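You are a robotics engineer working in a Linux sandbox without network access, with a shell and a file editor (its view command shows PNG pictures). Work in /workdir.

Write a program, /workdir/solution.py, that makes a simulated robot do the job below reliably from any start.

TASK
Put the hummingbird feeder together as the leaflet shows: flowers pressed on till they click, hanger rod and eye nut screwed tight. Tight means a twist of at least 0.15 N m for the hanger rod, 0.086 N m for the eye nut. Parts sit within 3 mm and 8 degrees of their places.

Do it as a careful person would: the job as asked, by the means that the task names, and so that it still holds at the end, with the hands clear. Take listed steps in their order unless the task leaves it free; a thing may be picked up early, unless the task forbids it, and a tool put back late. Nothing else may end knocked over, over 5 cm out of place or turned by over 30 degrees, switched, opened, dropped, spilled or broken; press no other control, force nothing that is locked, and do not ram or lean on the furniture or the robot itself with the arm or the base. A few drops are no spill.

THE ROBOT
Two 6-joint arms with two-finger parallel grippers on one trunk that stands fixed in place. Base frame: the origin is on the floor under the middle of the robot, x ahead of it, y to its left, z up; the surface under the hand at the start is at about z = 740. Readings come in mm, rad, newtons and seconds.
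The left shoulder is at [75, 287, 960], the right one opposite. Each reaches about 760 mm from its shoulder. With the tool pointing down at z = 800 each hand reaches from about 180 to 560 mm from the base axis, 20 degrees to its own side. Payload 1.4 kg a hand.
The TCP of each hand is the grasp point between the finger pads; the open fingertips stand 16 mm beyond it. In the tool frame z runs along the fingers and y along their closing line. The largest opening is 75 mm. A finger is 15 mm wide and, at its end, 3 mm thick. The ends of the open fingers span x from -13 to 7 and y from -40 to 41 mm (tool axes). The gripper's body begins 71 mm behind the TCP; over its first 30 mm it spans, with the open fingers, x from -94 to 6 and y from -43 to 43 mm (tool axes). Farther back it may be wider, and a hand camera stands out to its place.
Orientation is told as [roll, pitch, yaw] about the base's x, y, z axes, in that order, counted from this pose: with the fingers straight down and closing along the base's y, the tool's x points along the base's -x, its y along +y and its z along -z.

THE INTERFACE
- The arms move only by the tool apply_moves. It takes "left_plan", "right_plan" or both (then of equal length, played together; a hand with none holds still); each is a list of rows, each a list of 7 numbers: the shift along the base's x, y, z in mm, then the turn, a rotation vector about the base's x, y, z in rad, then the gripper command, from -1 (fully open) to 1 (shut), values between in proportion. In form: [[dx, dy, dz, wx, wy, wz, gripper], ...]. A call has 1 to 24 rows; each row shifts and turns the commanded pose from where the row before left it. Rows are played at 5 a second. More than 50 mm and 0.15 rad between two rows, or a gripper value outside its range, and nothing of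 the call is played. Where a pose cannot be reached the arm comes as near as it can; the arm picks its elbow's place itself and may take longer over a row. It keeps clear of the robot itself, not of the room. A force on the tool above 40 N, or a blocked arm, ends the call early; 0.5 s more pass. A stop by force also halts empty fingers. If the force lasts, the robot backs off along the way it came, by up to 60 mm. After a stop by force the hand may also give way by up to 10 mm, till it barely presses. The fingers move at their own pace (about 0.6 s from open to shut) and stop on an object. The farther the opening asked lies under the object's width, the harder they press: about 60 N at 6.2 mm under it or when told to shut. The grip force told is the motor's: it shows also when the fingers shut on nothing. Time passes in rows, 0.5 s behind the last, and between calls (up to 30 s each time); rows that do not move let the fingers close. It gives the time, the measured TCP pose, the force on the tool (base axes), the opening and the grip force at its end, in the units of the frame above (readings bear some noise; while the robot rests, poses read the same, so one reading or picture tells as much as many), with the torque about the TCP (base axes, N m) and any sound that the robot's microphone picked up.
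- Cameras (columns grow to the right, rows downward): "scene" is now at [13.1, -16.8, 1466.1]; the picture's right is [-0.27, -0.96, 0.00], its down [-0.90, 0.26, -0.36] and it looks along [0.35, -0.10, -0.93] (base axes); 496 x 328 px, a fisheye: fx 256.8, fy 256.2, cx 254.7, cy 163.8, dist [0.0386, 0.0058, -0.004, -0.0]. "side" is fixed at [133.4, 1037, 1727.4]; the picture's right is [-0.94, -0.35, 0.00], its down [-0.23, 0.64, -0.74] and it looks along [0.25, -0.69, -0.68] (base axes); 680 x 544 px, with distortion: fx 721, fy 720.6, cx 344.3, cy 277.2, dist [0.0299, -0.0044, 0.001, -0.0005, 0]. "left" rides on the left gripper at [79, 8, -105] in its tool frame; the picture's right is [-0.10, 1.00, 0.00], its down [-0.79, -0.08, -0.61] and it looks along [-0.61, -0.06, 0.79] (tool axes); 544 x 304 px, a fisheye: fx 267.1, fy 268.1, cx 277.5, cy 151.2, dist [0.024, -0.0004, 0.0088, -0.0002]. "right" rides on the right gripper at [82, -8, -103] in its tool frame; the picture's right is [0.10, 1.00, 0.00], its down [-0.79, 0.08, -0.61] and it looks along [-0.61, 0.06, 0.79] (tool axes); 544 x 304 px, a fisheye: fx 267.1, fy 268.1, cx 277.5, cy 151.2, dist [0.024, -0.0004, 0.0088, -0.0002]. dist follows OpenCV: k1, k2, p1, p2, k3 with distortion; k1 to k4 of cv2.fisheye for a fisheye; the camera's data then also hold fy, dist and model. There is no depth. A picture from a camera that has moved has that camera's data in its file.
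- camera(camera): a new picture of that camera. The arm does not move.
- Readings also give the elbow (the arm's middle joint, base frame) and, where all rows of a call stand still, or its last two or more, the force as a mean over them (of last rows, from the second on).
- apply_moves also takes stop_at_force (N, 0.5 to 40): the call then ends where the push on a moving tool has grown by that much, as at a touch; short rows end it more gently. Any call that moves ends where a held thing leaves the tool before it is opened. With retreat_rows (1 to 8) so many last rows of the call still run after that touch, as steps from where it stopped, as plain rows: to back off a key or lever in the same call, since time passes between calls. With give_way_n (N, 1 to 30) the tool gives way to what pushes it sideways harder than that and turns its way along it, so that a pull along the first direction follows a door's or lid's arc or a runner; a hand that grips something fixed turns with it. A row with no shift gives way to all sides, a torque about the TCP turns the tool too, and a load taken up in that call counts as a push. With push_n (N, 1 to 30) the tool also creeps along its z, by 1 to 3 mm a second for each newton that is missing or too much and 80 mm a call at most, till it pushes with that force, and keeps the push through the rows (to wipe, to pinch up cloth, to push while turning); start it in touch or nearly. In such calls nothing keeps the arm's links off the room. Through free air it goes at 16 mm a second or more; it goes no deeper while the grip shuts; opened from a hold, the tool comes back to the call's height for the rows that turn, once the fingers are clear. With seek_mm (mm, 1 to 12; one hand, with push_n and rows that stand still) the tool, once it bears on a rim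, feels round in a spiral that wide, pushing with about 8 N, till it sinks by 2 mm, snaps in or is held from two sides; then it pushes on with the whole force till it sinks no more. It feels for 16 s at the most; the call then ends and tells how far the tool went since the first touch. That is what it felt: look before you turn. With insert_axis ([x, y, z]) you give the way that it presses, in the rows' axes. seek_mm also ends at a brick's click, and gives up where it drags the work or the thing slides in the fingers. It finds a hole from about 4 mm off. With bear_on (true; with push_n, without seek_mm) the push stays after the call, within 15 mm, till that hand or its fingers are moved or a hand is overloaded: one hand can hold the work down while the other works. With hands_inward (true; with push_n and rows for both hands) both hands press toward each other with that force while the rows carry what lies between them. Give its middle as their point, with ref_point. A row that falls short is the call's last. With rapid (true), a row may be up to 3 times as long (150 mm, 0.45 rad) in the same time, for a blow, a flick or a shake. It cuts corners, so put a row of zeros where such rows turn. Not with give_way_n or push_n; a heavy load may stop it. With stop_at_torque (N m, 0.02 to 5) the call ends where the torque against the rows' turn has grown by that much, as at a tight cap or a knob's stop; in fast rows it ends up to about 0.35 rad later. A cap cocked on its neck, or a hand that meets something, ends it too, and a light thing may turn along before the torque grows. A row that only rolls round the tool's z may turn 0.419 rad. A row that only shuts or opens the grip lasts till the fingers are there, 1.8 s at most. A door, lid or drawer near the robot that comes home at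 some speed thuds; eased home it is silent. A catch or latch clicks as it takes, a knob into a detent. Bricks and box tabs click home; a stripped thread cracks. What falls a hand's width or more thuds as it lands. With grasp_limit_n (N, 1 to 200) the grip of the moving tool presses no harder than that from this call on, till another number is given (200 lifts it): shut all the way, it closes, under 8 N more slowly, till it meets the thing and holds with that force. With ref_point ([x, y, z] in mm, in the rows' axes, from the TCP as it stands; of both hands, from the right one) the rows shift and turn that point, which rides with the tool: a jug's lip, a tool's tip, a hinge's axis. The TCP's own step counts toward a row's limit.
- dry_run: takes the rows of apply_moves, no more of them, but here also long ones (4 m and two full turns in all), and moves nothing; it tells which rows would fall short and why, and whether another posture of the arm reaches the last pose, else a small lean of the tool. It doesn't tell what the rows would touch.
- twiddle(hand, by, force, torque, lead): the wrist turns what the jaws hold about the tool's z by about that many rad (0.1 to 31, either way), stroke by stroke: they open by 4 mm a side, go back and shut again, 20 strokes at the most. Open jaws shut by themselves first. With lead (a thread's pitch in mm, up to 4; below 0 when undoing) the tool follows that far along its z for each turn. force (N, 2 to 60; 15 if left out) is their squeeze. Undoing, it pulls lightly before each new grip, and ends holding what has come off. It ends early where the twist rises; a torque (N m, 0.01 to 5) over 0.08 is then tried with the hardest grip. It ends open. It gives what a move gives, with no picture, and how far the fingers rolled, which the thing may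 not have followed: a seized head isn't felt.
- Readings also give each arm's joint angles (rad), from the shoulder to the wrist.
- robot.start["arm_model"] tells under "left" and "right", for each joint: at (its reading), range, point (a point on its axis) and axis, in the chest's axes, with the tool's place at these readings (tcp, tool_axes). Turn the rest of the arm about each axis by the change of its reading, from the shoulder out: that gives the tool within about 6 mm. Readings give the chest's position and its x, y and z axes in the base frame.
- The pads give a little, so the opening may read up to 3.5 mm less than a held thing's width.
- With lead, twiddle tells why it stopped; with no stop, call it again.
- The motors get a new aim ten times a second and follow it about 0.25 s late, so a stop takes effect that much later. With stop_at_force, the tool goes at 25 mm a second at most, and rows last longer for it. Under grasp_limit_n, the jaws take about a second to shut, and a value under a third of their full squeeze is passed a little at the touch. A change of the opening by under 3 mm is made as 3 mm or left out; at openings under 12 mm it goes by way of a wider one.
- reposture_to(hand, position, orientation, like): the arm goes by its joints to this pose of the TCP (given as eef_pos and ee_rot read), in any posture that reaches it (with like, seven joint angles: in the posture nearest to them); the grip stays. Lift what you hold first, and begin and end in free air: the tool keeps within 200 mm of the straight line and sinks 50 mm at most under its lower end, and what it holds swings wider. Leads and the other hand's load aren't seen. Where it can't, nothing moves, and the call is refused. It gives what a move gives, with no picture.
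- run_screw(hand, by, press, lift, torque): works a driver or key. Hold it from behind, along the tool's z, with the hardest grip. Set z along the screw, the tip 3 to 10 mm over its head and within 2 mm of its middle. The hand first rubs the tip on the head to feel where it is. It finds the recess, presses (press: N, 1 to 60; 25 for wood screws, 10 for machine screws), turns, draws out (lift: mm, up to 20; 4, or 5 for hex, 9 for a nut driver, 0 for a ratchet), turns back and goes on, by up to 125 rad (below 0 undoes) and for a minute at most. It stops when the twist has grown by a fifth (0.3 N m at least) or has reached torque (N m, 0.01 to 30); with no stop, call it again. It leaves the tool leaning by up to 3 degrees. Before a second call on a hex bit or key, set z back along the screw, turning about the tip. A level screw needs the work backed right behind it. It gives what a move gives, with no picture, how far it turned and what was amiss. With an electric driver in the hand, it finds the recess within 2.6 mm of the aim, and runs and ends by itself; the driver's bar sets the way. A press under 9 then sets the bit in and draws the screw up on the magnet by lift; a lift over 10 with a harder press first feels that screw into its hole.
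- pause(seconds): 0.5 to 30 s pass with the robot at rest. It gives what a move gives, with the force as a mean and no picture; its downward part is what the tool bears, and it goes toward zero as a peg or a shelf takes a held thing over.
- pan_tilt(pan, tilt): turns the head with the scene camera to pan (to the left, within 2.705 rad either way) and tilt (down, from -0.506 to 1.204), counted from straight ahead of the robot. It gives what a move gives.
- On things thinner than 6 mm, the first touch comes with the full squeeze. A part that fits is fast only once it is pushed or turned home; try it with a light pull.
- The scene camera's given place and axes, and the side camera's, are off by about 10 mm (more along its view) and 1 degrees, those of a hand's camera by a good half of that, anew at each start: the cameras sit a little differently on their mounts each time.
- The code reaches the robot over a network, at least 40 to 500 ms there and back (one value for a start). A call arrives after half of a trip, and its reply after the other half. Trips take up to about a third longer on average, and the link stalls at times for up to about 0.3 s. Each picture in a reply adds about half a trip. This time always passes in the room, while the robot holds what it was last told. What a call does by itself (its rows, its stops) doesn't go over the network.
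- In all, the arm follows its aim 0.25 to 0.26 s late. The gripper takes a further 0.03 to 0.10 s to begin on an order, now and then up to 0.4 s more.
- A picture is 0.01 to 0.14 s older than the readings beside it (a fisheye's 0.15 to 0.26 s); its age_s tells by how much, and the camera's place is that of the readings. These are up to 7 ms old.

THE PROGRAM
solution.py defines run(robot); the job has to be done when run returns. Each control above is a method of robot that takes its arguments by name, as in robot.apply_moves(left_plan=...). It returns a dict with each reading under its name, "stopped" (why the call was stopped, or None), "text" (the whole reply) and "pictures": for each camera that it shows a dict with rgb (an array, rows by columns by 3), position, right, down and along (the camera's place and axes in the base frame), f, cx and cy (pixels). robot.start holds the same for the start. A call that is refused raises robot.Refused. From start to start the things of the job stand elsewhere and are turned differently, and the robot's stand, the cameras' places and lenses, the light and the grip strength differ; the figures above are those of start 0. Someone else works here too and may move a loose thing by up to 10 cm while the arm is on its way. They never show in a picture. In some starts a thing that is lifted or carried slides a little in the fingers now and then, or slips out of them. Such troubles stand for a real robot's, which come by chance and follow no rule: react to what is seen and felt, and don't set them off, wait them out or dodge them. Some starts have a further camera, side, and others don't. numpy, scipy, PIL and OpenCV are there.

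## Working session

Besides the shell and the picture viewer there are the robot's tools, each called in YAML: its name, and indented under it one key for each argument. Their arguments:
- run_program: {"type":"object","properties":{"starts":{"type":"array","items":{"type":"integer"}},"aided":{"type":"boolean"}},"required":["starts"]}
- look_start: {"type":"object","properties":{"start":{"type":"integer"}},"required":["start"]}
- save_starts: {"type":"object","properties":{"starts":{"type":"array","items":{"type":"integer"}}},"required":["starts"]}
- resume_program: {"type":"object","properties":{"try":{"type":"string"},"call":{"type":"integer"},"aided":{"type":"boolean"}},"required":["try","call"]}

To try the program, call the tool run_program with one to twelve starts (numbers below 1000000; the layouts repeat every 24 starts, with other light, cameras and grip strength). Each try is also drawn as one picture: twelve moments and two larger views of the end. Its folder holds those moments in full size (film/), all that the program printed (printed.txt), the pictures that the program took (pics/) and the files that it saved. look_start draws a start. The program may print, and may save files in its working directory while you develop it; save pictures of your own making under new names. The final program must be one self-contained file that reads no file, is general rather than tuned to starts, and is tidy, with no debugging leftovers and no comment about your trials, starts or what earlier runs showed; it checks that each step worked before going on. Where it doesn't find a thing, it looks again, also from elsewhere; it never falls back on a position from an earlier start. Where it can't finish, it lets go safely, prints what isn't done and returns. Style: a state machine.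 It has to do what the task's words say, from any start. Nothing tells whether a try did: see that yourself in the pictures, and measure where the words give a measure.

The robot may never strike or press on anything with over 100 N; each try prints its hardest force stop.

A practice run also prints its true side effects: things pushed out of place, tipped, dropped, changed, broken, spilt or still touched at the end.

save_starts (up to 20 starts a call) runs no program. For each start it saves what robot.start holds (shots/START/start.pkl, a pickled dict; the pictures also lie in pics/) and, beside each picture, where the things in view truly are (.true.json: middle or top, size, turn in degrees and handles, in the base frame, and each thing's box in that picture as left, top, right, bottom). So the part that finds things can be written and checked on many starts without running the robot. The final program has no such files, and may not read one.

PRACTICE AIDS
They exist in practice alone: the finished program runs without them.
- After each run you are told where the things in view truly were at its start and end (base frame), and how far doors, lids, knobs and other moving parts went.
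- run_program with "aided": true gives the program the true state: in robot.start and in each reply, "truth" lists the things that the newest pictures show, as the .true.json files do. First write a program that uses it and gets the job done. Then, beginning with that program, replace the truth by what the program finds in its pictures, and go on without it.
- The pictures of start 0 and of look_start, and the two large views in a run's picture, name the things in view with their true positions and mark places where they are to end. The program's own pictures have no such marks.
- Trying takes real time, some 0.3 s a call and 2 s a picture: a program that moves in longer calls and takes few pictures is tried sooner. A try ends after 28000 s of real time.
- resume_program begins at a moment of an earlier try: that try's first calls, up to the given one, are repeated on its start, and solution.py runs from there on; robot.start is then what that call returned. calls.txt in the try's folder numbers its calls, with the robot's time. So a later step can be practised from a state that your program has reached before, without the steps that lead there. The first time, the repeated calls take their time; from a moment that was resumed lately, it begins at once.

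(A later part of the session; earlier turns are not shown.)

```bash
cd /workdir; wc -l src/*.py dev/*.py; ls runs | tail -20
```

```text
   198 src/p1_geometry.py
   348 src/p2_vision.py
   124 src/p3_parts.py
   181 src/p4_world.py
   238 src/p5_sight.py
   153 src/p6_room.py
   181 src/p7_arm.py
   221 src/p8_plan.py
   330 src/p9_job.py
    24 dev/armerr.py
    34 dev/armerr2.py
    18 dev/base0.py
     6 dev/build.py
    81 dev/bundle.py
    49 dev/camfit.py
    17 dev/devlog.py
    63 dev/fingerfit.py
    40 dev/head.py
    47 dev/kin.py
    20 dev/kp.py
     7 dev/lay.py
    11 dev/logger.py
    17 dev/mont.py
    17 dev/press.py
     9 dev/replay.py
    27 dev/shapes_par.py
    20 dev/slip.py
    14 dev/t_brass.py
    11 dev/t_leaf.py
    11 dev/t_red.py
    12 dev/t_rod.py
    14 dev/t_room.py
    41 dev/t_survey.py
    99 dev/trace.py
    23 dev/vis0.py
   116 dev/vis1.py
    25 dev/x_common.py
    12 dev/x_probe.py
    27 dev/x_settle.py
  2886 total
008_start0
008_start21
009_start0
009_start21
010_start0
011_start25
011_start28
011_start31
011_start33
011_start35
011_start37
011_start40
011_start42
011_start43
011_start45
011_start46
011_start47
012_start0
012_start3
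013_start23
```

```bash
cd /workdir; cat src/p1_geometry.py src/p2_vision.py
```

```text
"""Put the hummingbird feeder together.

A Kalman filter learns the arms' true geometry and the parts' poses from the outlines seen by the cameras.
A state machine then takes the parts in the leaflet's order, fits each one and checks it by sight and feel.
Lengths are in mm, angles in rad, poses are 4 x 4 matrices.
"""
import itertools
import math

import cv2
import numpy as np

PI = math.pi
TABLE_Z = 740.0
UP = np.array([0.0, 0.0, 1.0])
SIDES = {"left": 1, "right": -1}


class Trouble(Exception):
    """A step did not go as it should."""


# ---------------------------------------------------------------- rigid motions

def norm(v):
    return float(np.linalg.norm(v))


def unit(v):
    v = np.asarray(v, float)
    return v / np.maximum(np.linalg.norm(v, axis=-1, keepdims=True), 1e-12)


def wrap(angle, period=2 * PI):
    return (angle + period / 2) % period - period / 2


def skew(v):
    return np.array([[0.0, -v[2], v[1]], [v[2], 0.0, -v[0]], [-v[1], v[0], 0.0]])


def rotation(vector):
    return cv2.Rodrigues(np.array(vector, float))[0]


def rotvec(R):
    v = np.array([R[2, 1] - R[1, 2], R[0, 2] - R[2, 0], R[1, 0] - R[0, 1]]) / 2
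    sine, cosine = norm(v), (np.trace(R) - 1) / 2
    if sine < 1e-6:
        return v if cosine > 0 else PI * unit((R + np.eye(3))[np.argmax(np.diag(R))])
    return v * math.atan2(sine, cosine) / sine


def rot_x(a):
    return rotation([a, 0, 0])


def rot_y(a):
    return rotation([0, a, 0])


def rot_z(a):
    return rotation([0, 0, a])


def turn_onto(a, b):
    """The smallest rotation that takes direction a to direction b."""
    axis = np.cross(a, b)
    angle = math.atan2(norm(axis), np.dot(a, b))
    return rotation((unit(axis) if norm(axis) > 1e-9 else unit(np.cross(a, [0.6, 0.8, 0]))) * angle)


def pose(R=None, t=(0, 0, 0)):
    T = np.eye(4)
    if R is not None:
        T[:3, :3] = R
    T[:3, 3] = t
    return T


def inv(T):
    return pose(T[:3, :3].T, -T[:3, :3].T @ T[:3, 3])


def act(T, points):
    return np.asarray(points, float) @ T[:3, :3].T + T[:3, 3]


def shifted(T, by):
    return pose(T[:3, :3], T[:3, 3] + by)


def nudged(T, step):
    """T shifted by step[:3] and turned by step[3:] about its own origin."""
    return pose(rotation(step[3:]) @ T[:3, :3], T[:3, 3] + step[:3])


def difference(A, B):
    """The step that nudges B onto A."""
    return np.r_[A[:3, 3] - B[:3, 3], rotvec(A[:3, :3] @ B[:3, :3].T)]


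def lever(offset):
    """Carries a small step over to a point that lies at this offset."""
    M = np.eye(6)
    M[:3, 3:] = -skew(offset)
    return M


def both(R):
    return np.kron(np.eye(2), R)


def lean(T):
    """The angle between a pose's z axis and the vertical."""
    return math.acos(min(1.0, max(-1.0, T[2, 2])))


def azimuth(v):
    return math.atan2(v[1], v[0])


def circle(radius, count, z=0.0):
    a = np.arange(count) * 2 * PI / count
    return np.c_[radius * np.cos(a), radius * np.sin(a), np.full(count, z)]


# ---------------------------------------------------------------- arm kinematics

DOWN = np.diag([-1.0, 1.0, -1.0])
Q_HOME = np.array([0, 0, PI / 2, PI / 2, PI / 2, 0])
Q_LOW = np.array([-2.583, -1.535, 0.26, -1.535, 0.035, -2.059])
Q_HIGH = np.array([3.019, 2.059, 3.054, 1.535, 3.106, 2.059])
JOINT_POINTS = np.array([[60, 0, 919], [80, 0, 960], [80, 0, 1224], [325, 0, 1284], [325, 0, 1210], [325, 0, 1174.7]])


def arm_base(side):
    return np.array([60.0, 300.0 * SIDES[side], 919.0])


def forward(side, q):
    """The tool's pose, and its step for a small turn of each joint."""
    s = SIDES[side]
    axes = np.array([[0, 0, -s], [0, 1, 0], [0, 1, 0], [0, 1, 0], [s, 0, 0], [0, 0, s]], float)
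    points = JOINT_POINTS + [0, 300 * s, 0]
    T = np.eye(4)
    for j in range(6):
        R = rotation(axes[j] * (q[j] - Q_HOME[j]))
        joint = pose(R, points[j] - R @ points[j])
        points[j], axes[j] = act(T, points[j]), T[:3, :3] @ axes[j]
        T = T @ joint
    T = T @ pose(DOWN, [281, 300 * s, 1043.7])
    return T, np.vstack([np.cross(axes, T[:3, 3] - points).T, axes.T])


def inverse(side, T):
    """Joint angles for one pose or a stack of poses; NaN where the arm is too short."""
    s = SIDES[side]
    R = T[..., :3, :3]
    wrist = T[..., :3, 3] - 44 * R[..., 0] - 166.3 * R[..., 2] - [60, 300 * s, 960]
    swing = np.arctan2(wrist[..., 1], wrist[..., 0])
    cos, sin = np.cos(swing)[..., None], np.sin(swing)[..., None]
    ahead, across = cos * R[..., 0, :] + sin * R[..., 1, :], cos * R[..., 1, :] - sin * R[..., 0, :]
    pitch = np.arctan2(-ahead[..., 2], -R[..., 2, 2])
    sway = np.arcsin(np.clip(across[..., 2], -1, 1))
    roll = np.arctan2(-across[..., 0], across[..., 1])
    out = np.hypot(wrist[..., 0], wrist[..., 1]) - 20 + 74 * np.sin(pitch)
    up = wrist[..., 2] + 74 * np.cos(pitch)
    span, upper, fore = np.hypot(out, up), 264.0, math.hypot(245, 60)
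    with np.errstate(invalid="ignore"):
        shoulder = np.arctan2(out, up) - np.arccos((upper ** 2 + span ** 2 - fore ** 2) / (2 * upper * span))
        elbow = np.arccos((span ** 2 - upper ** 2 - fore ** 2) / (2 * upper * fore)) - math.atan2(245, 60)
    return np.stack([-s * swing, shoulder, PI / 2 + elbow, PI / 2 + pitch - shoulder - elbow,
                     PI / 2 + s * sway, s * roll], -1)


def slack(q):
    """How far the joints are from their limits; negative where they are out of reach."""
    return np.nan_to_num(np.minimum(q - Q_LOW, Q_HIGH - q), nan=-1.0).min(-1)


def stance(side, swing, radius, height, tilt=0.0, sway=0.0, roll=0.0):
    """Joint angles for a tool pose given round the arm's base; swing counts toward the other arm."""
    s = SIDES[side]
    R = rot_z(-s * swing)
    place = arm_base(side) * [1, 1, 0] + R @ [radius, 0, height]
    return inverse(side, pose(R @ rot_y(-tilt) @ rot_x(s * sway) @ rot_z(s * roll) @ DOWN, place))


def joints_read(side, reading):
    """The joint readings, refined with the more finely told tool pose."""
    q = np.array(reading[side + "_joint angles"])[[0, 1, 3, 4, 5, 6]]
    roll, pitch, yaw = reading[side + "_ee_rot"]
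    told = pose(rot_z(yaw) @ rot_y(pitch) @ rot_x(roll) @ DOWN, reading[side + "_eef_pos"])
    T, J = forward(side, q)
    weight = 1 / np.array([0.05] * 3 + [3e-4] * 3)
    A = np.vstack([J * weight[:, None], np.eye(6) / 3e-4])
    return q + np.linalg.lstsq(A, np.r_[difference(told, T) * weight, np.zeros(6)], rcond=None)[0]


# ---------------------------------------------------------------- pictures

TABLE, RED, GREEN, YELLOW, BRASS, WHITE, WOOD, BLACK, THIN_BRASS = range(9)
# Mean and spread of log(R / G), log(G / B) and log(G), each relative to the table's colour.
COLOURS = np.float32([
    [[0.0, 0.0, -0.05], [0.12, 0.07, 0.35]], [[1.5, 0.0, -1.1], [0.4, 0.17, 0.5]],
    [[-0.1, 0.33, -0.65], [0.2, 0.11, 0.45]], [[0.62, 1.15, 0.0], [0.15, 0.35, 0.4]],
    [[0.68, 1.0, -0.5], [0.22, 0.35, 0.55]], [[0.45, 0.0, 0.2], [0.11, 0.08, 0.3]],
    [[0.75, 0.35, -0.25], [0.12, 0.1, 0.35]], [[0.38, 0.0, -1.15], [0.16, 0.12, 0.4]],
    [[0.26, 0.33, -0.25], [0.12, 0.14, 0.4]]])


def sample(image, uv):
    """Bilinear values of an image at an array of pixel positions."""
    flat = np.float32(uv).reshape(-1, 2)
    padded = np.pad(flat, ((0, 1000 - len(flat) % 1000), (0, 0))).reshape(-1, 1000, 2)
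    values = cv2.remap(image, padded, None, cv2.INTER_LINEAR, borderMode=cv2.BORDER_REPLICATE)
    return values.reshape(-1, *image.shape[2:])[:len(flat)].reshape(uv.shape[:-1] + image.shape[2:])


class View:
    """A fisheye picture with the likelihood of each colour at each pixel."""

    def __init__(self, picture, table_colour):
        self.focal = np.array([picture["f"], picture.get("fy", picture["f"])])
        self.centre = np.array([picture["cx"], picture["cy"]])
        self.dist = np.array(picture["dist"])[:4]
        self.rgb = np.float32(picture["rgb"])
        self.size = np.array(self.rgb.shape[1::-1])
        smooth = cv2.GaussianBlur(self.rgb, (0, 0), 0.6)
        logs = np.log(smooth + 8)
        some = logs[::4, ::4].reshape(-1, 3)
        teal = some[(some[:, 1] - some[:, 0] > 0.18) & (abs(some[:, 1] - some[:, 2]) < 0.16)
                    & (some[:, 1] > 4.4) & (some[:, 1] < 5.4)]
        self.table_colour = np.median(teal, 0) if len(teal) > 0.12 * len(some) else table_colour
        logs -= self.table_colour
        tint = np.stack([logs[..., 0] - logs[..., 1], logs[..., 1] - logs[..., 2], logs[..., 1]], -1)
        odds = np.stack([-0.5 * (((tint - mean) / spread) ** 2).sum(-1) - np.log(spread.prod())
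                         for mean, spread in COLOURS])
        odds = np.exp(0.6 * (odds - odds.max(0)))
        self.colour = np.float32(odds / odds.sum(0))
        self.colour[BRASS] += self.colour[YELLOW] + self.colour[THIN_BRASS] * np.clip(tint[..., 1] / 0.6, 0, 1)
        self.colour[YELLOW] = self.colour[BRASS]
        self.brightness = tint[..., 2]
        self.glare = np.float32((smooth[..., 1] > 238) & (smooth[..., 2] > 170))
        self.blind = np.zeros(self.rgb.shape[:2], np.float32)

    def bend(self, angle):
        u = angle * angle
        return angle * (1 + u * (self.dist[0] + u * (self.dist[1] + u * (self.dist[2] + u * self.dist[3]))))

    def project(self, points):
        r = np.maximum(np.hypot(points[..., 0], points[..., 1]), 1e-9)
        angle = np.minimum(np.arctan2(r, points[..., 2]), 1.6)
        return points[..., :2] * (self.bend(angle) / r)[..., None] * self.focal + self.centre

    def rays(self, uv):
        m = (uv - self.centre) / self.focal
        r = np.maximum(np.linalg.norm(m, axis=-1), 1e-9)
        angles = np.linspace(0, 1.5, 600)
        angle = np.interp(r, self.bend(angles), angles)
        return np.concatenate([m * (np.sin(angle) / r)[..., None], np.cos(angle)[..., None]], -1)

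    def shows(self, uv):
        return ((uv > 3) & (uv < self.size - 4)).all(-1) & (sample(self.blind, uv) < 0.1)

    def slopes(self, points, normals):
        """Pixels that each point moves along its normal for a mm of each camera coordinate."""
        uv = self.project(points)
        return np.stack([((self.project(points + 0.01 * e) - uv) * normals).sum(-1) * 100 for e in np.eye(3)], -1)


# ---------------------------------------------------------------- shapes

class Lathe:
    """A solid of revolution from its (radius, height) profile, with the outside to the right of the profile.

    One of colour -1 hides what is behind it but has no edges that can be relied on.
    """

    def __init__(self, profile, colour, T=None, flush=-1):
        self.profile, self.colour, self.flush = np.array(profile, float), colour, flush
        self.T = pose() if T is None else T
        self.run = np.diff(self.profile, axis=0)
        self.length = np.linalg.norm(self.run, axis=1)
        self.normal = np.c_[self.run[:, 1], -self.run[:, 0]] / self.length[:, None]
        self.level = (self.normal * self.profile[:-1]).sum(1)
        self.face = np.cumsum(np.r_[0, (self.normal[1:] * self.normal[:-1]).sum(1) < 0.83])
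        self.middle = UP * (self.profile[:, 1].min() + self.profile[:, 1].max()) / 2
        self.radius = np.hypot(self.profile[:, 0], self.profile[:, 1] - self.middle[2]).max() + 0.1

    def cast(self, eye, rays):
        """The distance along each ray to the solid, and the face that is hit."""
        depth, face = np.full(len(rays), np.inf), np.zeros(len(rays), int)
        to_middle = self.middle - eye
        near = to_middle @ to_middle - (rays @ to_middle) ** 2 < self.radius ** 2
        if not near.any():
            return depth, face
        d = rays[near]
        a, b, c, dz = (d[:, :2] ** 2).sum(1)[:, None], (d[:, :2] @ eye[:2])[:, None], eye[:2] @ eye[:2], d[:, 2:]
        nr, nz = self.normal.T
        k = self.level - nz * eye[2]
        A, B, C = nr ** 2 * a - (nz * dz) ** 2, nr ** 2 * b + k * nz * dz, nr ** 2 * c - k * k
        root = np.sqrt(np.maximum(B * B - A * C, 0))
        A = np.where(abs(A) < 1e-12, 1e-12, A)
        best = np.inf
        for t in ((-B - root) / A, (-B + root) / A):
            r = np.sqrt(np.maximum(a * t * t + 2 * b * t + c, 0)) - self.profile[:-1, 0]
            z = eye[2] + dz * t - self.profile[:-1, 1]
            along = r * self.run[:, 0] + z * self.run[:, 1]
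            hit = (t > 0) & (abs(r * nr + z * nz) < 1e-3) & (along >= 0) & (along <= self.length ** 2)
            best = np.minimum(best, np.where(hit, t, np.inf))
        depth[near], face[near] = best.min(1), self.face[best.argmin(1)]
        return depth, face

    def edges(self, eye, spacing):
        """Points on the rims and flanks that show as edges from the eye, with tangents and outward normals."""
        distance, bearing = math.hypot(eye[0], eye[1]), azimuth(eye)
        rows = [np.zeros((0, 6))]
        closed = np.allclose(self.profile[0], self.profile[-1])
        for i, (nr, nz) in enumerate(self.normal):
            if (i or closed) and self.profile[i, 0] > 0.3:
                a = np.linspace(0, 2 * PI, max(8, int(2 * PI * self.profile[i, 0] / spacing)), endpoint=False)
                first, second = (self.normal[j, 0] * distance * np.cos(a - bearing) + self.normal[j, 1] * eye[2]
                                 > self.level[j] for j in (i - 1, i))
                a = a[(first ^ second) | (first & second & (self.normal[i - 1] @ self.normal[i] < 0.83))]
                rows.append(np.c_[np.full((len(a), 5), [i, 0, 0, *unit(self.normal[i - 1] + self.normal[i])]), a])
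            rise, count = self.level[i] - nz * eye[2], int(self.length[i] / spacing + 0.5)
            if count and abs(rise) < abs(nr * distance):
                for sign in (-1, 1):
                    a = bearing + sign * math.acos(rise / (nr * distance))
                    rows += [[[i, (k + 0.5) / count, 1, nr, nz, a]] for k in range(count)]
        rows = np.vstack(rows)
        i, cos, sin = rows[:, 0].astype(int), np.cos(rows[:, 5]), np.sin(rows[:, 5])
        points, flanks, normals = (np.c_[v[:, 0] * cos, v[:, 0] * sin, v[:, 1]] for v in (
            self.profile[i] + self.run[i] * rows[:, 1:2], unit(self.run[i]), rows[:, 3:5]))
        return points, np.where(rows[:, 2:3] > 0, flanks, np.c_[-sin, cos, 0 * cos]), normals


def cast(solids, rays):
    """Depth, colour and face of the nearest of the (lathe, pose in the camera) pairs along each ray."""
    depth, colour, face = np.full(len(rays), np.inf), np.full(len(rays), -1), np.full(len(rays), -1)
    for k, (lathe, T) in enumerate(solids):
        d, f = lathe.cast(inv(T)[:3, 3], rays @ T[:3, :3])
        nearer = d < depth
        depth[nearer], colour[nearer] = d[nearer], lathe.colour
        face[nearer] = np.where(f[nearer] == lathe.flush, 9999, f[nearer] + 20 * k)
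    return depth, colour, face


def placed(shape, T):
    return [(lathe, T @ lathe.T) for lathe in shape]


class Outline:
    """Points on the visible edges of a thing, in its own frame, with the colours due on either side."""

    def __init__(self, points, normals, inner, outer, trust):
        self.points, self.normals, self.inner, self.outer, self.trust = points, normals, inner, outer, trust
        golden = np.isin(inner, (YELLOW, BRASS)) & np.isin(outer, (YELLOW, BRASS))
        self.border = (inner != outer) & ~golden

    def only(self, keep):
        return Outline(self.points[keep], self.normals[keep], self.inner[keep], self.outer[keep], self.trust[keep])

    def colour_at(self, images, uv):
        """The likelihood of each point's own colour at its row of pixel positions."""
        values = np.zeros(uv.shape[:-1], np.float32)
        for colour in np.unique(self.inner):
            values[self.inner == colour] = sample(images[colour], uv[self.inner == colour])
        return values


def outline(view, shape, T, others, spacing):
    """The outline of a shape at pose T in the camera, among other solids that may hide it."""
    own = placed(shape, T)
    rows = []
    for lathe, M in own:
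        if lathe.colour >= 0:
            points, tangents, normals = lathe.edges(inv(M)[:3, 3], spacing)
            rows.append(np.c_[act(M, points), tangents @ M[:3, :3].T, normals @ M[:3, :3].T])
    rows = np.vstack(rows)
    rows = rows[view.shows(view.project(rows[:, :3]))]
    lifted = rows[:, :3] + 0.05 * rows[:, 6:]
    rows = rows[cast(own + others, unit(lifted))[0] > np.linalg.norm(lifted, axis=1) - 0.3]
    uv = view.project(rows[:, :3])
    n = unit(view.project(rows[:, :3] + 0.1 * rows[:, 3:6]) - uv)[:, ::-1] * [-1, 1]
    probes = view.rays(np.vstack([uv + k * n for k in (-2.2, -0.25, 0.25, 2.2)]))
    depth, colour, face = (v.reshape(4, -1) for v in cast(own + others, probes))
    clean = (face[0] == face[1]) & (face[2] == face[3])
    thin = (colour[1] != colour[2]) & (colour[0] == colour[3])
    keep = np.where(colour[1] == colour[2], clean & (face[1] != face[2]),
                    thin | (colour[0] == colour[1]) & (colour[3] == colour[2]))
    flip = depth[1] > depth[2]
    n[flip] *= -1
    inner, outer = np.where(flip, colour[2], colour[1]), np.where(flip, colour[1], colour[2])
    trust = np.where(thin, 0.1, np.where(clean, 1, 0.3))
    return Outline(act(inv(T), rows[:, :3]), n, inner, outer, trust).only(keep & (inner >= 0))


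# ---------------------------------------------------------------- fitting outlines to a picture

def find_edges(view, line, uv, reach):
    """How far along its normal the picture's edge lies from each outline point, and how clear it is (0 to 1)."""
    s = np.arange(-int(2 * reach) - 6, int(2 * reach) + 7) * 0.5
    probes = uv[:, None] + line.normals[:, None] * s[:, None]
    along = 0.8 * (line.normals[:, ::-1] * [1, -1])[:, None]
    rgb = sum(sample(view.rgb, probes + k * along) for k in (-1, 0, 1)) / 3
    slope, contrast = np.zeros((2, *probes.shape[:2]))
    slope[:, 2:-2] = np.linalg.norm(rgb[:, 4:] - rgb[:, :-4] + rgb[:, 3:-1] - rgb[:, 1:-3], axis=2) / 3
    own = line.colour_at(view.colour, probes)
    inside = np.maximum(own[:, :-6], own[:, 2:-4])
    contrast[:, 3:-3] = np.where(line.border[:, None], inside - own[:, 6:], np.minimum(own[:, :-6], own[:, 6:]))
    peak = (slope >= np.roll(slope, 1, 1)) & (slope > np.roll(slope, -1, 1)) & (abs(s) <= reach) & (slope > 2.5)
    clear = peak * np.clip(contrast, 0, 1) * slope / (slope + 8)
    i, j = np.arange(len(uv)), np.clip((clear / (1 + (s / reach) ** 2)).argmax(1), 1, len(s) - 2)
    before, top, after = slope[i, j - 1], slope[i, j], slope[i, j + 1]
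    offset = s[j] + 0.25 * np.clip((before - after) / np.minimum(before - 2 * top + after, -1e-6), -1, 1)
    return offset, np.where(clear[i, j] > 0.12, clear[i, j], 0)


def edge_jacobian(view, line, T):
    """Pixels that each outline point moves along its normal for a step of the thing."""
    points = act(T, line.points)
    slopes = view.slopes(points, line.normals)
    return np.c_[slopes, np.cross(points - T[:3, 3], slopes)]


def align(view, line, T, covariance):
    """Slides an outline through the two ways in which its picture is least certain.

    Returns the best step, the colour contrast there, and the doubt in pixels that is left.
    """
    line = line.only(line.border)
    line = line.only(slice(None, None, len(line.points) // 120 + 1))
    values, vectors = np.linalg.eigh(covariance)
    root = vectors * np.sqrt(np.maximum(values, 0))
    _, pixels, ways = np.linalg.svd(edge_jacobian(view, line, T) @ root / math.sqrt(len(line.points) / 2),
                                    full_matrices=False)
    stride = max(1.2, pixels[0] / 8)
    axes = [np.arange(-n, n + 1) * stride / max(p, 1e-6) for p in pixels[:2] for n in [int(3.2 * p / stride)]]
    grid = np.stack(np.meshgrid(*axes), -1).reshape(-1, 2)
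    steps = grid @ ways[:2] @ root.T
    points = act(T, line.points)[:, None]
    uv = view.project(points + steps[:, :3] + np.cross(steps[:, 3:], points - T[:3, 3]))
    images = {c: cv2.GaussianBlur(view.colour[c], (0, 0), 0.5 * stride) for c in np.unique(line.inner)}
    n = line.normals[:, None] * max(stride, 1.5)
    inside = np.maximum(line.colour_at(images, uv - n), line.colour_at(images, uv - n / 2))
    contrast = ((inside - line.colour_at(images, uv + 1.3 * n)) * view.shows(uv)).mean(0)
    best = np.argmax(contrast - 0.008 * (grid ** 2).sum(1))
    return steps[best], contrast[best], max(stride, pixels[2])


def overlap(view, shape, T, others, kind):
    """How well a shape covers the patch of its colour in the picture (0 to 1), and how bright that patch is."""
    middle = act(T, kind.middle)
    half = 1.25 * view.focal[0] * kind.span / norm(middle) + 2
    uv = view.project(middle) + np.stack(np.meshgrid(*[np.linspace(-half, half, 56)] * 2), -1)
    rays = view.rays(uv).reshape(-1, 3)
    depth, colour, _ = (v.reshape(56, 56) for v in cast(placed(shape, T), rays))
    free = view.shows(uv) & (cast(others, rays)[0].reshape(56, 56) >= depth)
    due = cv2.GaussianBlur(np.float32(colour == kind.colour), (0, 0), 0.3 + 20 / half) * free
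    free = free * cv2.dilate(np.float32(due > 0.1), np.ones((15, 15), np.uint8)) * (1 - 0.8 * sample(view.glare, uv))
    seen = sample(view.colour[kind.colour], uv)
    shared = np.minimum(due, seen) * free
    return (shared.sum() / max((np.maximum(due, seen) * free).sum(), 1e-6),
            (shared * sample(view.brightness, uv)).sum() / max(shared.sum(), 1e-6))


class Fit:
    """The pose of a thing in a picture, as a step from the expected pose, and the evidence for it."""

    def __init__(self, view, trace, T, covariance):
        self.step, self.score, self.count, self.surprise = np.zeros(6), 0.0, 0, 0.0
        self.line = trace(T)
        if self.line.border.sum() < 10:
            return
        prior = np.linalg.inv(covariance + np.diag([1e-3] * 3 + [1e-8] * 3))
        self.step, _, doubt = align(view, self.line, T, covariance)
        reaches = [r for r in (7, 5, 3.5) if r < 2 + 2 * doubt] + [2.2, 1.6]
        for reach in reaches:
            now = nudged(T, self.step)
            if reach in (reaches[0], 2.2):
                self.line = trace(now)
            if self.line.border.sum() < 10:
                self.count = self.score = 0
                return
            self.improve(view, now, prior, reach)
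        self.surprise = math.sqrt(self.step @ prior @ self.step)

    def improve(self, view, now, prior, reach):
        line = self.line
        uv = view.project(act(now, line.points))
        offset, clear = find_edges(view, line, uv, reach)
        weight = clear * line.trust * np.where(line.border, 1, 0.6 * (reach < 3)) / 0.3 ** 2
        weight *= min(1, 60 / max(1, (line.trust * (clear > 0)).sum()))
        # Three further unknowns take up what all edges share: a swelling and a shift of the picture.
        J = np.c_[edge_jacobian(view, line, now), line.border, line.normals]
        seen = offset + J[:, :6] @ self.step + 0.15 * line.border
        shared = np.diag([0] * 6 + [1 / 0.25 ** 2, 1 / 0.12 ** 2, 1 / 0.12 ** 2])
        x = np.r_[self.step, 0, 0, 0]
        for _ in range(4):
            w = weight / (1 + ((seen - J @ x) / (0.3 * reach)) ** 2)
            info, pull = (J.T * w) @ J + shared, J.T @ (w * seen)
            x = np.linalg.solve(info + np.pad(prior, (0, 3)), pull)
        self.step = x[:6]
        gain = info[:6, 6:] @ np.linalg.inv(info[6:, 6:])
        self.info, self.pull = info[:6, :6] - gain @ info[6:, :6], pull[:6] - gain @ pull[6:]
        self.matched = (clear > 0) * np.exp(-0.5 * ((seen - J @ x) / 0.8) ** 2)
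        counted = np.where(line.border, 1, 0.3) * np.where(self.matched > 0.3, 1, 1 - 0.8 * sample(view.glare, uv))
        self.count, self.score = int(line.border.sum()), float(self.matched @ counted / counted.sum())


# ---------------------------------------------------------------- the fingers as seen by the hand's camera

FINGER = np.array([[-61.23, 3.03, -46.73], [-15.27, -0.04, 3.57], [-3.85, 0.1, 16.57], [6.31, 0.18, 16.7],
                   [7.34, 2.45, 15.97], [7.55, 7.19, -11.59], [8.4, 19.29, -42.97]])


def nominal_mount(side):
    along = unit([-0.609, -0.0594 * SIDES[side], 0.791])
    down = unit(np.cross(along, [-0.097 * SIDES[side], 0.995, 0]))
    return pose(np.array([np.cross(down, along), down, along]).T, [79, 7.6 * SIDES[side], -104.5])


def finger_outline(view, T, opening):
    """The outline of both fingers, for the tool at pose T in the camera."""
    points, normals = [], []
    for sign in (-1, 1):
        corners = (FINGER + [0, opening / 2, 0]) * [1, sign, 1]
        for a, b, count in zip(corners, corners[1:], (24, 5, 3, 2, 12, 14)):
            points.append(a + np.outer((np.arange(count) + 0.5) / count, b - a))
            run = view.project(act(T, points[-1] + 0.001 * (b - a))) - view.project(act(T, points[-1]))
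            normals.append(unit(run)[:, ::-1] * [sign, -sign])
    points, normals = np.vstack(points), np.vstack(normals)
    return Outline(points, normals, np.full(len(points), BLACK), np.full(len(points), -1), np.ones(len(points)))


def hide_hand(view, T, opening):
    """Marks the pixels that the fingers and the gripper's body cover."""
    corners = np.vstack([FINGER, [[9, 26, -52], [12, 33, -72], [-90, 33, -72], [-90, 3, -72]]])
    finger = np.vstack([np.linspace(a, b, 6) for a, b in zip(corners, np.roll(corners, -1, 0))]) + [0, opening / 2, 0]
    body = np.vstack([np.linspace([10, -75, -62], [10, 75, -62], 12), np.linspace([10, 75, -110], [10, -75, -110], 12)])
    for polygon in (finger, finger * [1, -1, 1], body):
        cv2.fillPoly(view.blind, [np.int32(view.project(act(T, polygon)).round())], 1)
    view.blind = cv2.dilate(view.blind, np.ones((7, 7), np.uint8))
```

```bash
cd /workdir; cat src/p3_parts.py src/p4_world.py
```

```text
# ---------------------------------------------------------------- the parts

class Kind:
    """What is known of a part beforehand.

    The plain shape is round; the full one has the spokes, pegs or petals, which repeat by the period.
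    The hull is a set of rings round it, each from an inner to an outer radius and from one height to another.
    Each rest is a tilt about x and the height of the part's origin when it lies so on the table.
    """

    def __init__(self, name, colour, hull, plain, full=None, period=0.0, rests=()):
        self.name, self.colour, self.hull, self.period = name, colour, np.array(hull, float), period
        self.plain, self.full = plain, full or plain
        self.rests = [(0.0, 0.0), *rests]
        self.radius, self.height = self.hull[:, 1].max(), self.hull[:, 3].max()
        self.middle = UP * self.height / 2
        self.span = math.hypot(self.radius, self.height / 2)

    def distance(self, points):
        """How far points in the part's frame lie outside its hull."""
        r, z = np.hypot(points[..., :1], points[..., 1:2]), points[..., 2:]
        inner, outer, low, high = self.hull.T
        across, along = np.maximum(np.where(inner > 0, inner - r, -99), r - outer), np.maximum(low - z, z - high)
        return (np.hypot(np.maximum(across, 0), np.maximum(along, 0)) + np.minimum(np.maximum(across, along), 0)).min(-1)

    def cloud(self):
        """Points all over the hull."""
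        return np.vstack([circle(r, int(r / 2.6) + 4, z) for inner, outer, low, high in self.hull
                          for r in np.linspace(inner, outer, int((outer - inner) / 18) + 2)
                          for z in np.linspace(low, high, int((high - low) / 18) + 2)])


class EyeNut(Kind):
    def distance(self, points):
        barrel = np.maximum(np.hypot(points[..., 0], points[..., 1]) - 10, abs(points[..., 2] - 7.6) - 7.6)
        eye = np.hypot(np.hypot(points[..., 0], points[..., 2] - 33) - 13.4, points[..., 1]) - 2.8
        return np.minimum(barrel, eye)

    def cloud(self):
        return np.vstack([circle(10, 8), circle(10, 8, 15.2), act(EYE[0].T, circle(16.2, 12))])


def ring_of(count, profile, colour, T, flush=-1):
    return [Lathe(profile, colour, pose(rot_z(2 * PI * k / count)) @ T, flush) for k in range(count)]


PEG_CIRCLE = 44.0
HOOPS = [Lathe([(66.8, 0), (71.15, 0), (71.15, 8.45), (66.8, 8.45), (66.8, 0)], GREEN),
         Lathe([(90.8, 11.4), (93.9, 11.4), (96, 13.5), (96, 17.4), (93.9, 19.5), (90.8, 19.5), (88.7, 17.4),
                (88.7, 13.5), (90.8, 11.4)], GREEN)]
SPOKES = ring_of(8, [(2.6, 0), (2.6, 22.9)], GREEN, pose(rot_y(1.06), [71, 0, 3.3]))
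LID = [Lathe([(4.24, 0), (65.9, 0), (65.9, 3), (11.9, 6), (11.9, 24), (4.24, 24), (4.24, 0)], RED)]
PEGS = ring_of(5, [(8.8, 2), (8.8, 8), (3.33, 8), (3.33, 13.6), (2.5, 14.6), (0, 14.6)], RED, pose(t=[PEG_CIRCLE, 0, 0]))
CALYX = [(3.3, 6), (3.3, 0), (7.87, 0), (7.87, 9.1), (12.3, 17.45)]
PETALS = ring_of(5, [(0, 17.45), (6.28, 17.45), (6.28, 18.3), (0, 18.3)], YELLOW, pose(t=[7.28, 0, 0]), 2)
BARREL = [Lathe([(4.17, 3), (4.17, 0), (10, 0), (10, 15.2), (0, 15.2)], BRASS)]
EYE = [Lathe(circle(2.8, 12)[[*range(12), 0], :2] + [13.4, 0], BRASS, pose(rot_x(PI / 2), [0, 0, 33]))]
ROD_SOCKET = [Lathe([(30, 0), (30, 8), (13.5, 8)], -1)]

DISH = Kind("dish", RED, [(0, 73, 0, 24), (0, 64.4, 0, 36), (0, 4, 0, 73)], [
    Lathe([(0, 0), (46.6, 0), (63, 19.5)], -1),
    Lathe([(63, 19.5), (73, 19.8), (73, 23.7), (64.4, 23.7), (64.4, 35.6), (61.2, 35.6),
           (61.2, 20.1), (44.4, 3.9), (8.6, 3.9), (6.7, 35.8), (0, 35.8)], RED),
    Lathe([(0, 35.8), (4, 35.8), (4, 72), (3, 73), (0, 73)], BRASS)])
RING = Kind("perch ring", GREEN, [(66.8, 71.2, 0, 8.5), (88.7, 96, 11.4, 19.5)], HOOPS, HOOPS + SPOKES, PI / 4)
COVER = Kind("cover", RED, [(0, 66, 0, 6), (35, 53, 0, 14.6), (0, 11.9, 0, 24)], LID, LID + PEGS, 2 * PI / 5)
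FLOWER = Kind("flower", YELLOW, [(0, 7.9, 0, 18.3), (0, 13.5, 13, 18.3)],
              [Lathe(CALYX + [(12.8, 17.5), (12.8, 18.3), (0, 18.3)], YELLOW)],
              [Lathe(CALYX + [(3.5, 17.5), (3.5, 18.4), (1.8, 18.4), (1.8, 10)], YELLOW, flush=6)] + PETALS,
              2 * PI / 5, [(PI, 18.3), (1.29, 7.56)])
ROD = Kind("hanger rod", BRASS, [(0, 13, 0, 22), (0, 4, 0, 105), (0, 9.9, 49.6, 51.8)], [
    Lathe([(4.2, 5), (4.2, 0), (13, 0), (13, 19.2), (3.95, 24.6), (3.95, 49.6), (9.85, 49.6), (9.85, 51.8), (2.9, 51.8),
           (2.9, 104.2), (2.1, 105), (0, 105)], BRASS)], rests=[(1.67, 14.85)])
GUARD = Kind("rain guard", WHITE, [(0, 70, 0, 9), (0, 50, 0, 17), (0, 11.9, 0, 34)], [
    Lathe([(3.2, 15), (68, 0), (70.1, 0), (70.1, 2.7), (44.5, 13.8), (11.9, 18.6), (11.9, 34), (3.2, 34), (3.2, 15)], WHITE)])
MOAT = Kind("ant moat", GREEN, [(0, 23, 0, 23.2)], [
    Lathe([(3.4, 0), (20.75, 0), (22.9, 21.3), (19.7, 21.3), (18.75, 3.3), (8.07, 3.3), (8.07, 23.2), (3.4, 23.2),
           (3.4, 0)], GREEN)], rests=[(PI, 23.2), (1.47, 20.65)])
NUT = EyeNut("eye nut", BRASS, [(0, 10, 0, 49.2), (0, 16.2, 22, 44)], BARREL + EYE, period=PI, rests=[(1.798, 13.17)])
KIT = [DISH, RING, COVER, FLOWER, FLOWER, FLOWER, FLOWER, FLOWER, ROD, GUARD, MOAT, NUT]


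class Hold:
    """A way to grasp a part: at a point that lies so deep beyond the TCP, with the fingers so far apart.

    Without a closing direction they may close any way across the part's axis; slant is how far they may be off it.
    """

    def __init__(self, point, depth, width, closing=None, slant=0.0, for_fitting=False):
        self.point, self.in_tool, self.width = np.array(point, float), np.array([depth / 10, 0, depth]), width
        self.closing, self.slant, self.for_fitting = closing, slant, for_fitting


HOLDS = {
    DISH: [Hold((0, 0, 62), 0, 8, for_fitting=True)],
    RING: [Hold(92.35 * way + 15.4 * UP, 7, 7.3, way, for_fitting=True) for way in circle(1, 16)[1::2]],
    COVER: [Hold((0, 0, 16), 10, 23.8, for_fitting=True), Hold((0, 0, 20), 10, 23.8)],
    FLOWER: [Hold((0, 0, 17.5), 6, 26, for_fitting=True), Hold((0, 0, 17.5), 11, 26)],
    ROD: [Hold((0, 0, 72), 0, 5.8, for_fitting=True), Hold((0, 0, 80), 11, 5.8)],
    GUARD: [Hold((0, 0, 27), 10, 23.8, for_fitting=True), Hold((0, 0, 30), 10, 23.8)],
    MOAT: [Hold((0, 0, 20), 3, 45.6, for_fitting=True), Hold((0, 0, 19), 11, 45.6)],
    NUT: [Hold((0, 0, 36), 0, 5.6, (0, 1, 0), for_fitting=True), Hold((0, 0, 33), 13, 32.4, (1, 0, 0)),
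          Hold((0, 0, 7), 10, 20, (1, 0, 0), 0.3), Hold((0, 0, 11.2), 10, 22.4, (0, 0, 1), 0.4)]}


class Body:
    """One part. Its pose is told in the tool's frame while a hand holds it, else in the base frame."""

    def __init__(self, kind, slot):
        self.kind, self.slot = kind, slot
        self.T = None
        self.hand = None
        self.rest = int(kind is NUT)
        self.lost = True
        self.sure = False
        self.turn_known = False
        self.fitted = False
        self.buried = False
        self.socketed = kind is ROD

    def shape(self, detailed=True):
        return (self.kind.full if detailed and self.turn_known else self.kind.plain) + ROD_SOCKET * self.socketed


# ---------------------------------------------------------------- the filter

class Chain:
    """How an arm truly lies against its readings: its values are a part of the filter's state."""

    ZERO, SAG, LASH, BASE, MOUNT, PLAY, DRIFT = (slice(a, b) for a, b in itertools.pairwise((0, 6, 12, 18, 24, 30, 36, 39)))
    SIZE = 39
    MEAN = np.r_[0, 0.02, 0, 0, 0, 0, 0, 0, 0, 0.003, 0.003, 0, -0.002, 0, 0, 0, -0.0015, -0.0013,
                 0, 0, 2.5, 0, -0.02, 0, np.zeros(15)]
    SPREAD = np.r_[[0.035] * 6, 0, 0, 0, 0.0015, 0.0015, 0.002, [0.0008] * 6, 7, 7, 6, 0.01, 0.012, 0.01,
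                   [6] * 3, [0.007] * 3, 0.001, 0.001, 0.001, 0.0015, 0.0015, 0.002, [0.4] * 3]

    def __init__(self, side, q, first):
        self.side, self.q, self.slot = side, q, slice(first, first + self.SIZE)
        self.x = self.MEAN.copy()
        self.heading = np.zeros(6)

    def load(self, q):
        """To which side of its slack the hand's weight pulls each joint."""
        T, J = forward(self.side, q)
        return np.tanh(-0.015 * (lever(T[:3, :3] @ [-34, 0, -115]) @ J)[2] / 0.05)

    def offsets(self, q):
        return self.x[self.ZERO] + self.x[self.SAG] * self.load(q) + self.x[self.LASH] * self.heading + self.x[self.PLAY]

    def base(self):
        foot = pose(t=arm_base(self.side))
        return shifted(nudged(foot, self.x[self.BASE]), self.x[self.DRIFT]) @ inv(foot)

    def mount(self):
        return nudged(nominal_mount(self.side), self.x[self.MOUNT])

    def tool(self, q=None, exact=True):
        q = self.q if q is None else q
        return self.base() @ forward(self.side, q + (self.offsets(q) if exact else self.x[self.ZERO]))[0]

    def joints(self, T, exact=True):
        """The readings at which the tool truly has this pose."""
        q = inverse(self.side, inv(self.base()) @ T)
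        if not exact or np.isnan(q).any():
            return q - self.x[self.ZERO]
        return q - self.offsets(q - self.x[self.ZERO])

    def sensitivity(self):
        """The tool's step for a change of each value."""
        T, J = forward(self.side, self.q + self.offsets(self.q))
        return np.hstack([J, J * self.load(self.q), J * self.heading, lever(T[:3, 3] - arm_base(self.side)),
                          np.zeros((6, 6)), J, np.eye(6, 3)])


class World:
    """The estimate of the arms, the cameras and the parts, with one covariance over all of them."""

    HEAD = slice(2 * Chain.SIZE, 2 * Chain.SIZE + 6)

    def __init__(self, start):
        self.chains = {side: Chain(side, joints_read(side, start), k * Chain.SIZE) for k, side in enumerate(SIDES)}
        self.head = np.zeros(6)
        first = self.HEAD.stop
        self.bodies = [Body(kind, slice(first + 6 * k, first + 6 * k + 6)) for k, kind in enumerate(KIT)]
        self.P = np.diag(np.r_[Chain.SPREAD, Chain.SPREAD, 9, 9, 15, [0.015] * 3, np.zeros(6 * len(KIT))] ** 2)

    def known(self):
        return [body for body in self.bodies if not body.lost]

    def pose(self, body):
        return self.chains[body.hand].tool() @ body.T if body.hand else body.T

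    def rows(self, slot, block):
        S = np.zeros((6, len(self.P)))
        S[:, slot] = block
        return S

    def tool_frame(self, side):
        """A frame is a pose together with its step, in base axes, for a change of the state."""
        chain = self.chains[side]
        return chain.tool(), self.rows(chain.slot, chain.sensitivity())

    def carried_frame(self, side, T, slot):
        tool, S = self.tool_frame(side)
        R = tool[:3, :3]
        return tool @ T, lever(R @ T[:3, 3]) @ S + self.rows(slot, both(R))

    def body_frame(self, body):
        if body.hand:
            return self.carried_frame(body.hand, body.T, body.slot)
        return body.T, self.rows(body.slot, np.eye(6))

    def mount_slot(self, side):
        first = self.chains[side].slot.start
        return slice(first + Chain.MOUNT.start, first + Chain.MOUNT.stop)

    def camera_frame(self, view):
        if view.name in SIDES:
            return self.carried_frame(view.name, self.chains[view.name].mount(), self.mount_slot(view.name))
        return view.told @ nudged(pose(), self.head), self.rows(self.HEAD, both(view.told[:3, :3]))

    @staticmethod
    def relative(frame, other):
        """The other frame as seen from the first."""
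        (A, SA), (B, SB) = frame, other
        return inv(A) @ B, both(A[:3, :3].T) @ (SB - lever(B[:3, 3] - A[:3, 3]) @ SA)

    def absorb(self, H, info, pull):
        """Takes in evidence, in information form, on the step H times the state's change."""
        PH = self.P @ H.T
        gain = PH @ np.linalg.inv(np.eye(len(H)) + info @ H @ PH)
        change = gain @ pull
        self.P -= gain @ info @ PH.T
        self.P = (self.P + self.P.T) / 2
        for chain in self.chains.values():
            chain.x += change[chain.slot]
        self.head += change[self.HEAD]
        for body in self.bodies:
            if body.T is not None:
                body.T = nudged(body.T, change[body.slot])

    def absorb_fit(self, H, fit, doubt=None):
        """Takes in a fitted outline. The doubt is added to the state's only if the fit calls for it."""
        bend = 0.3 * (norm(fit.step[:3]) / 20 + norm(fit.step[3:]) / 0.1) ** 2
        floor = np.diag(np.r_[[0.05 + bend] * 3, [0.002 + bend / 100] * 3] ** 2)
        damping = np.linalg.inv(np.eye(6) + fit.info @ floor)
        info, pull = damping @ fit.info, damping @ fit.pull
        if doubt is not None:
            narrow = H @ self.P @ H.T
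            gains = [pull @ C @ np.linalg.solve(np.eye(6) + info @ C, pull)
                     for C in (narrow, narrow + H @ doubt @ (H @ doubt).T)]
            if gains[1] - gains[0] > 14:
                self.blur(doubt)
        self.absorb(H, info, pull)

    def require(self, H, step, spread):
        """Takes in that H times the state's change is this step."""
        info = np.diag(np.broadcast_to(spread, len(H)) ** -2.0)
        self.absorb(H, info, info @ step)

    def follow(self, side, q):
        """Notes new joint readings; the farther a joint went, the less is known of its play."""
        chain = self.chains[side]
        moved = q - chain.q
        chain.q = q
        chain.heading = np.clip(chain.heading + moved * (abs(moved) > 0.0008) / 0.003, -1, 1)
        travel = abs(moved) + 0.1 * abs(moved).max()
        keep = np.ones(Chain.SIZE)
        keep[Chain.PLAY], keep[Chain.DRIFT] = np.exp(-travel / 0.15), math.exp(-travel.max() / 0.3)
        chain.x *= keep
        self.P[chain.slot] *= keep[:, None]
        self.P[:, chain.slot] *= keep
        self.P[chain.slot, chain.slot] += np.diag((1 - keep ** 2) * Chain.SPREAD ** 2)

    def doubt(self, bodies, spread, pivot=None, axes=np.eye(3)):
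        """The change of the state for steps of this spread that the bodies make together about a pivot."""
        G = np.zeros((len(self.P), 6))
        pivot = bodies[0].T[:3, 3] if pivot is None else pivot
        for body in bodies:
            G[body.slot] = lever(body.T[:3, 3] - pivot) @ both(axes) * spread
        return G

    def blur(self, doubt):
        self.P += doubt @ doubt.T

    def renew(self, body, T, H):
        """Gives a body a new pose whose error is H times the state's error."""
        self.P[body.slot] = H @ self.P
        self.P[:, body.slot] = self.P @ H.T
        body.T = T

    def place(self, body, T, spread):
        self.renew(body, T, np.zeros((6, len(self.P))))
        body.hand, body.lost = None, False
        self.blur(self.doubt([body], spread))

    def attach(self, body, side):
        self.renew(body, *self.relative(self.tool_frame(side), self.body_frame(body)))
        body.hand, body.socketed = side, False

    def detach(self, body):
        self.renew(body, *self.body_frame(body))
        body.hand = None
```

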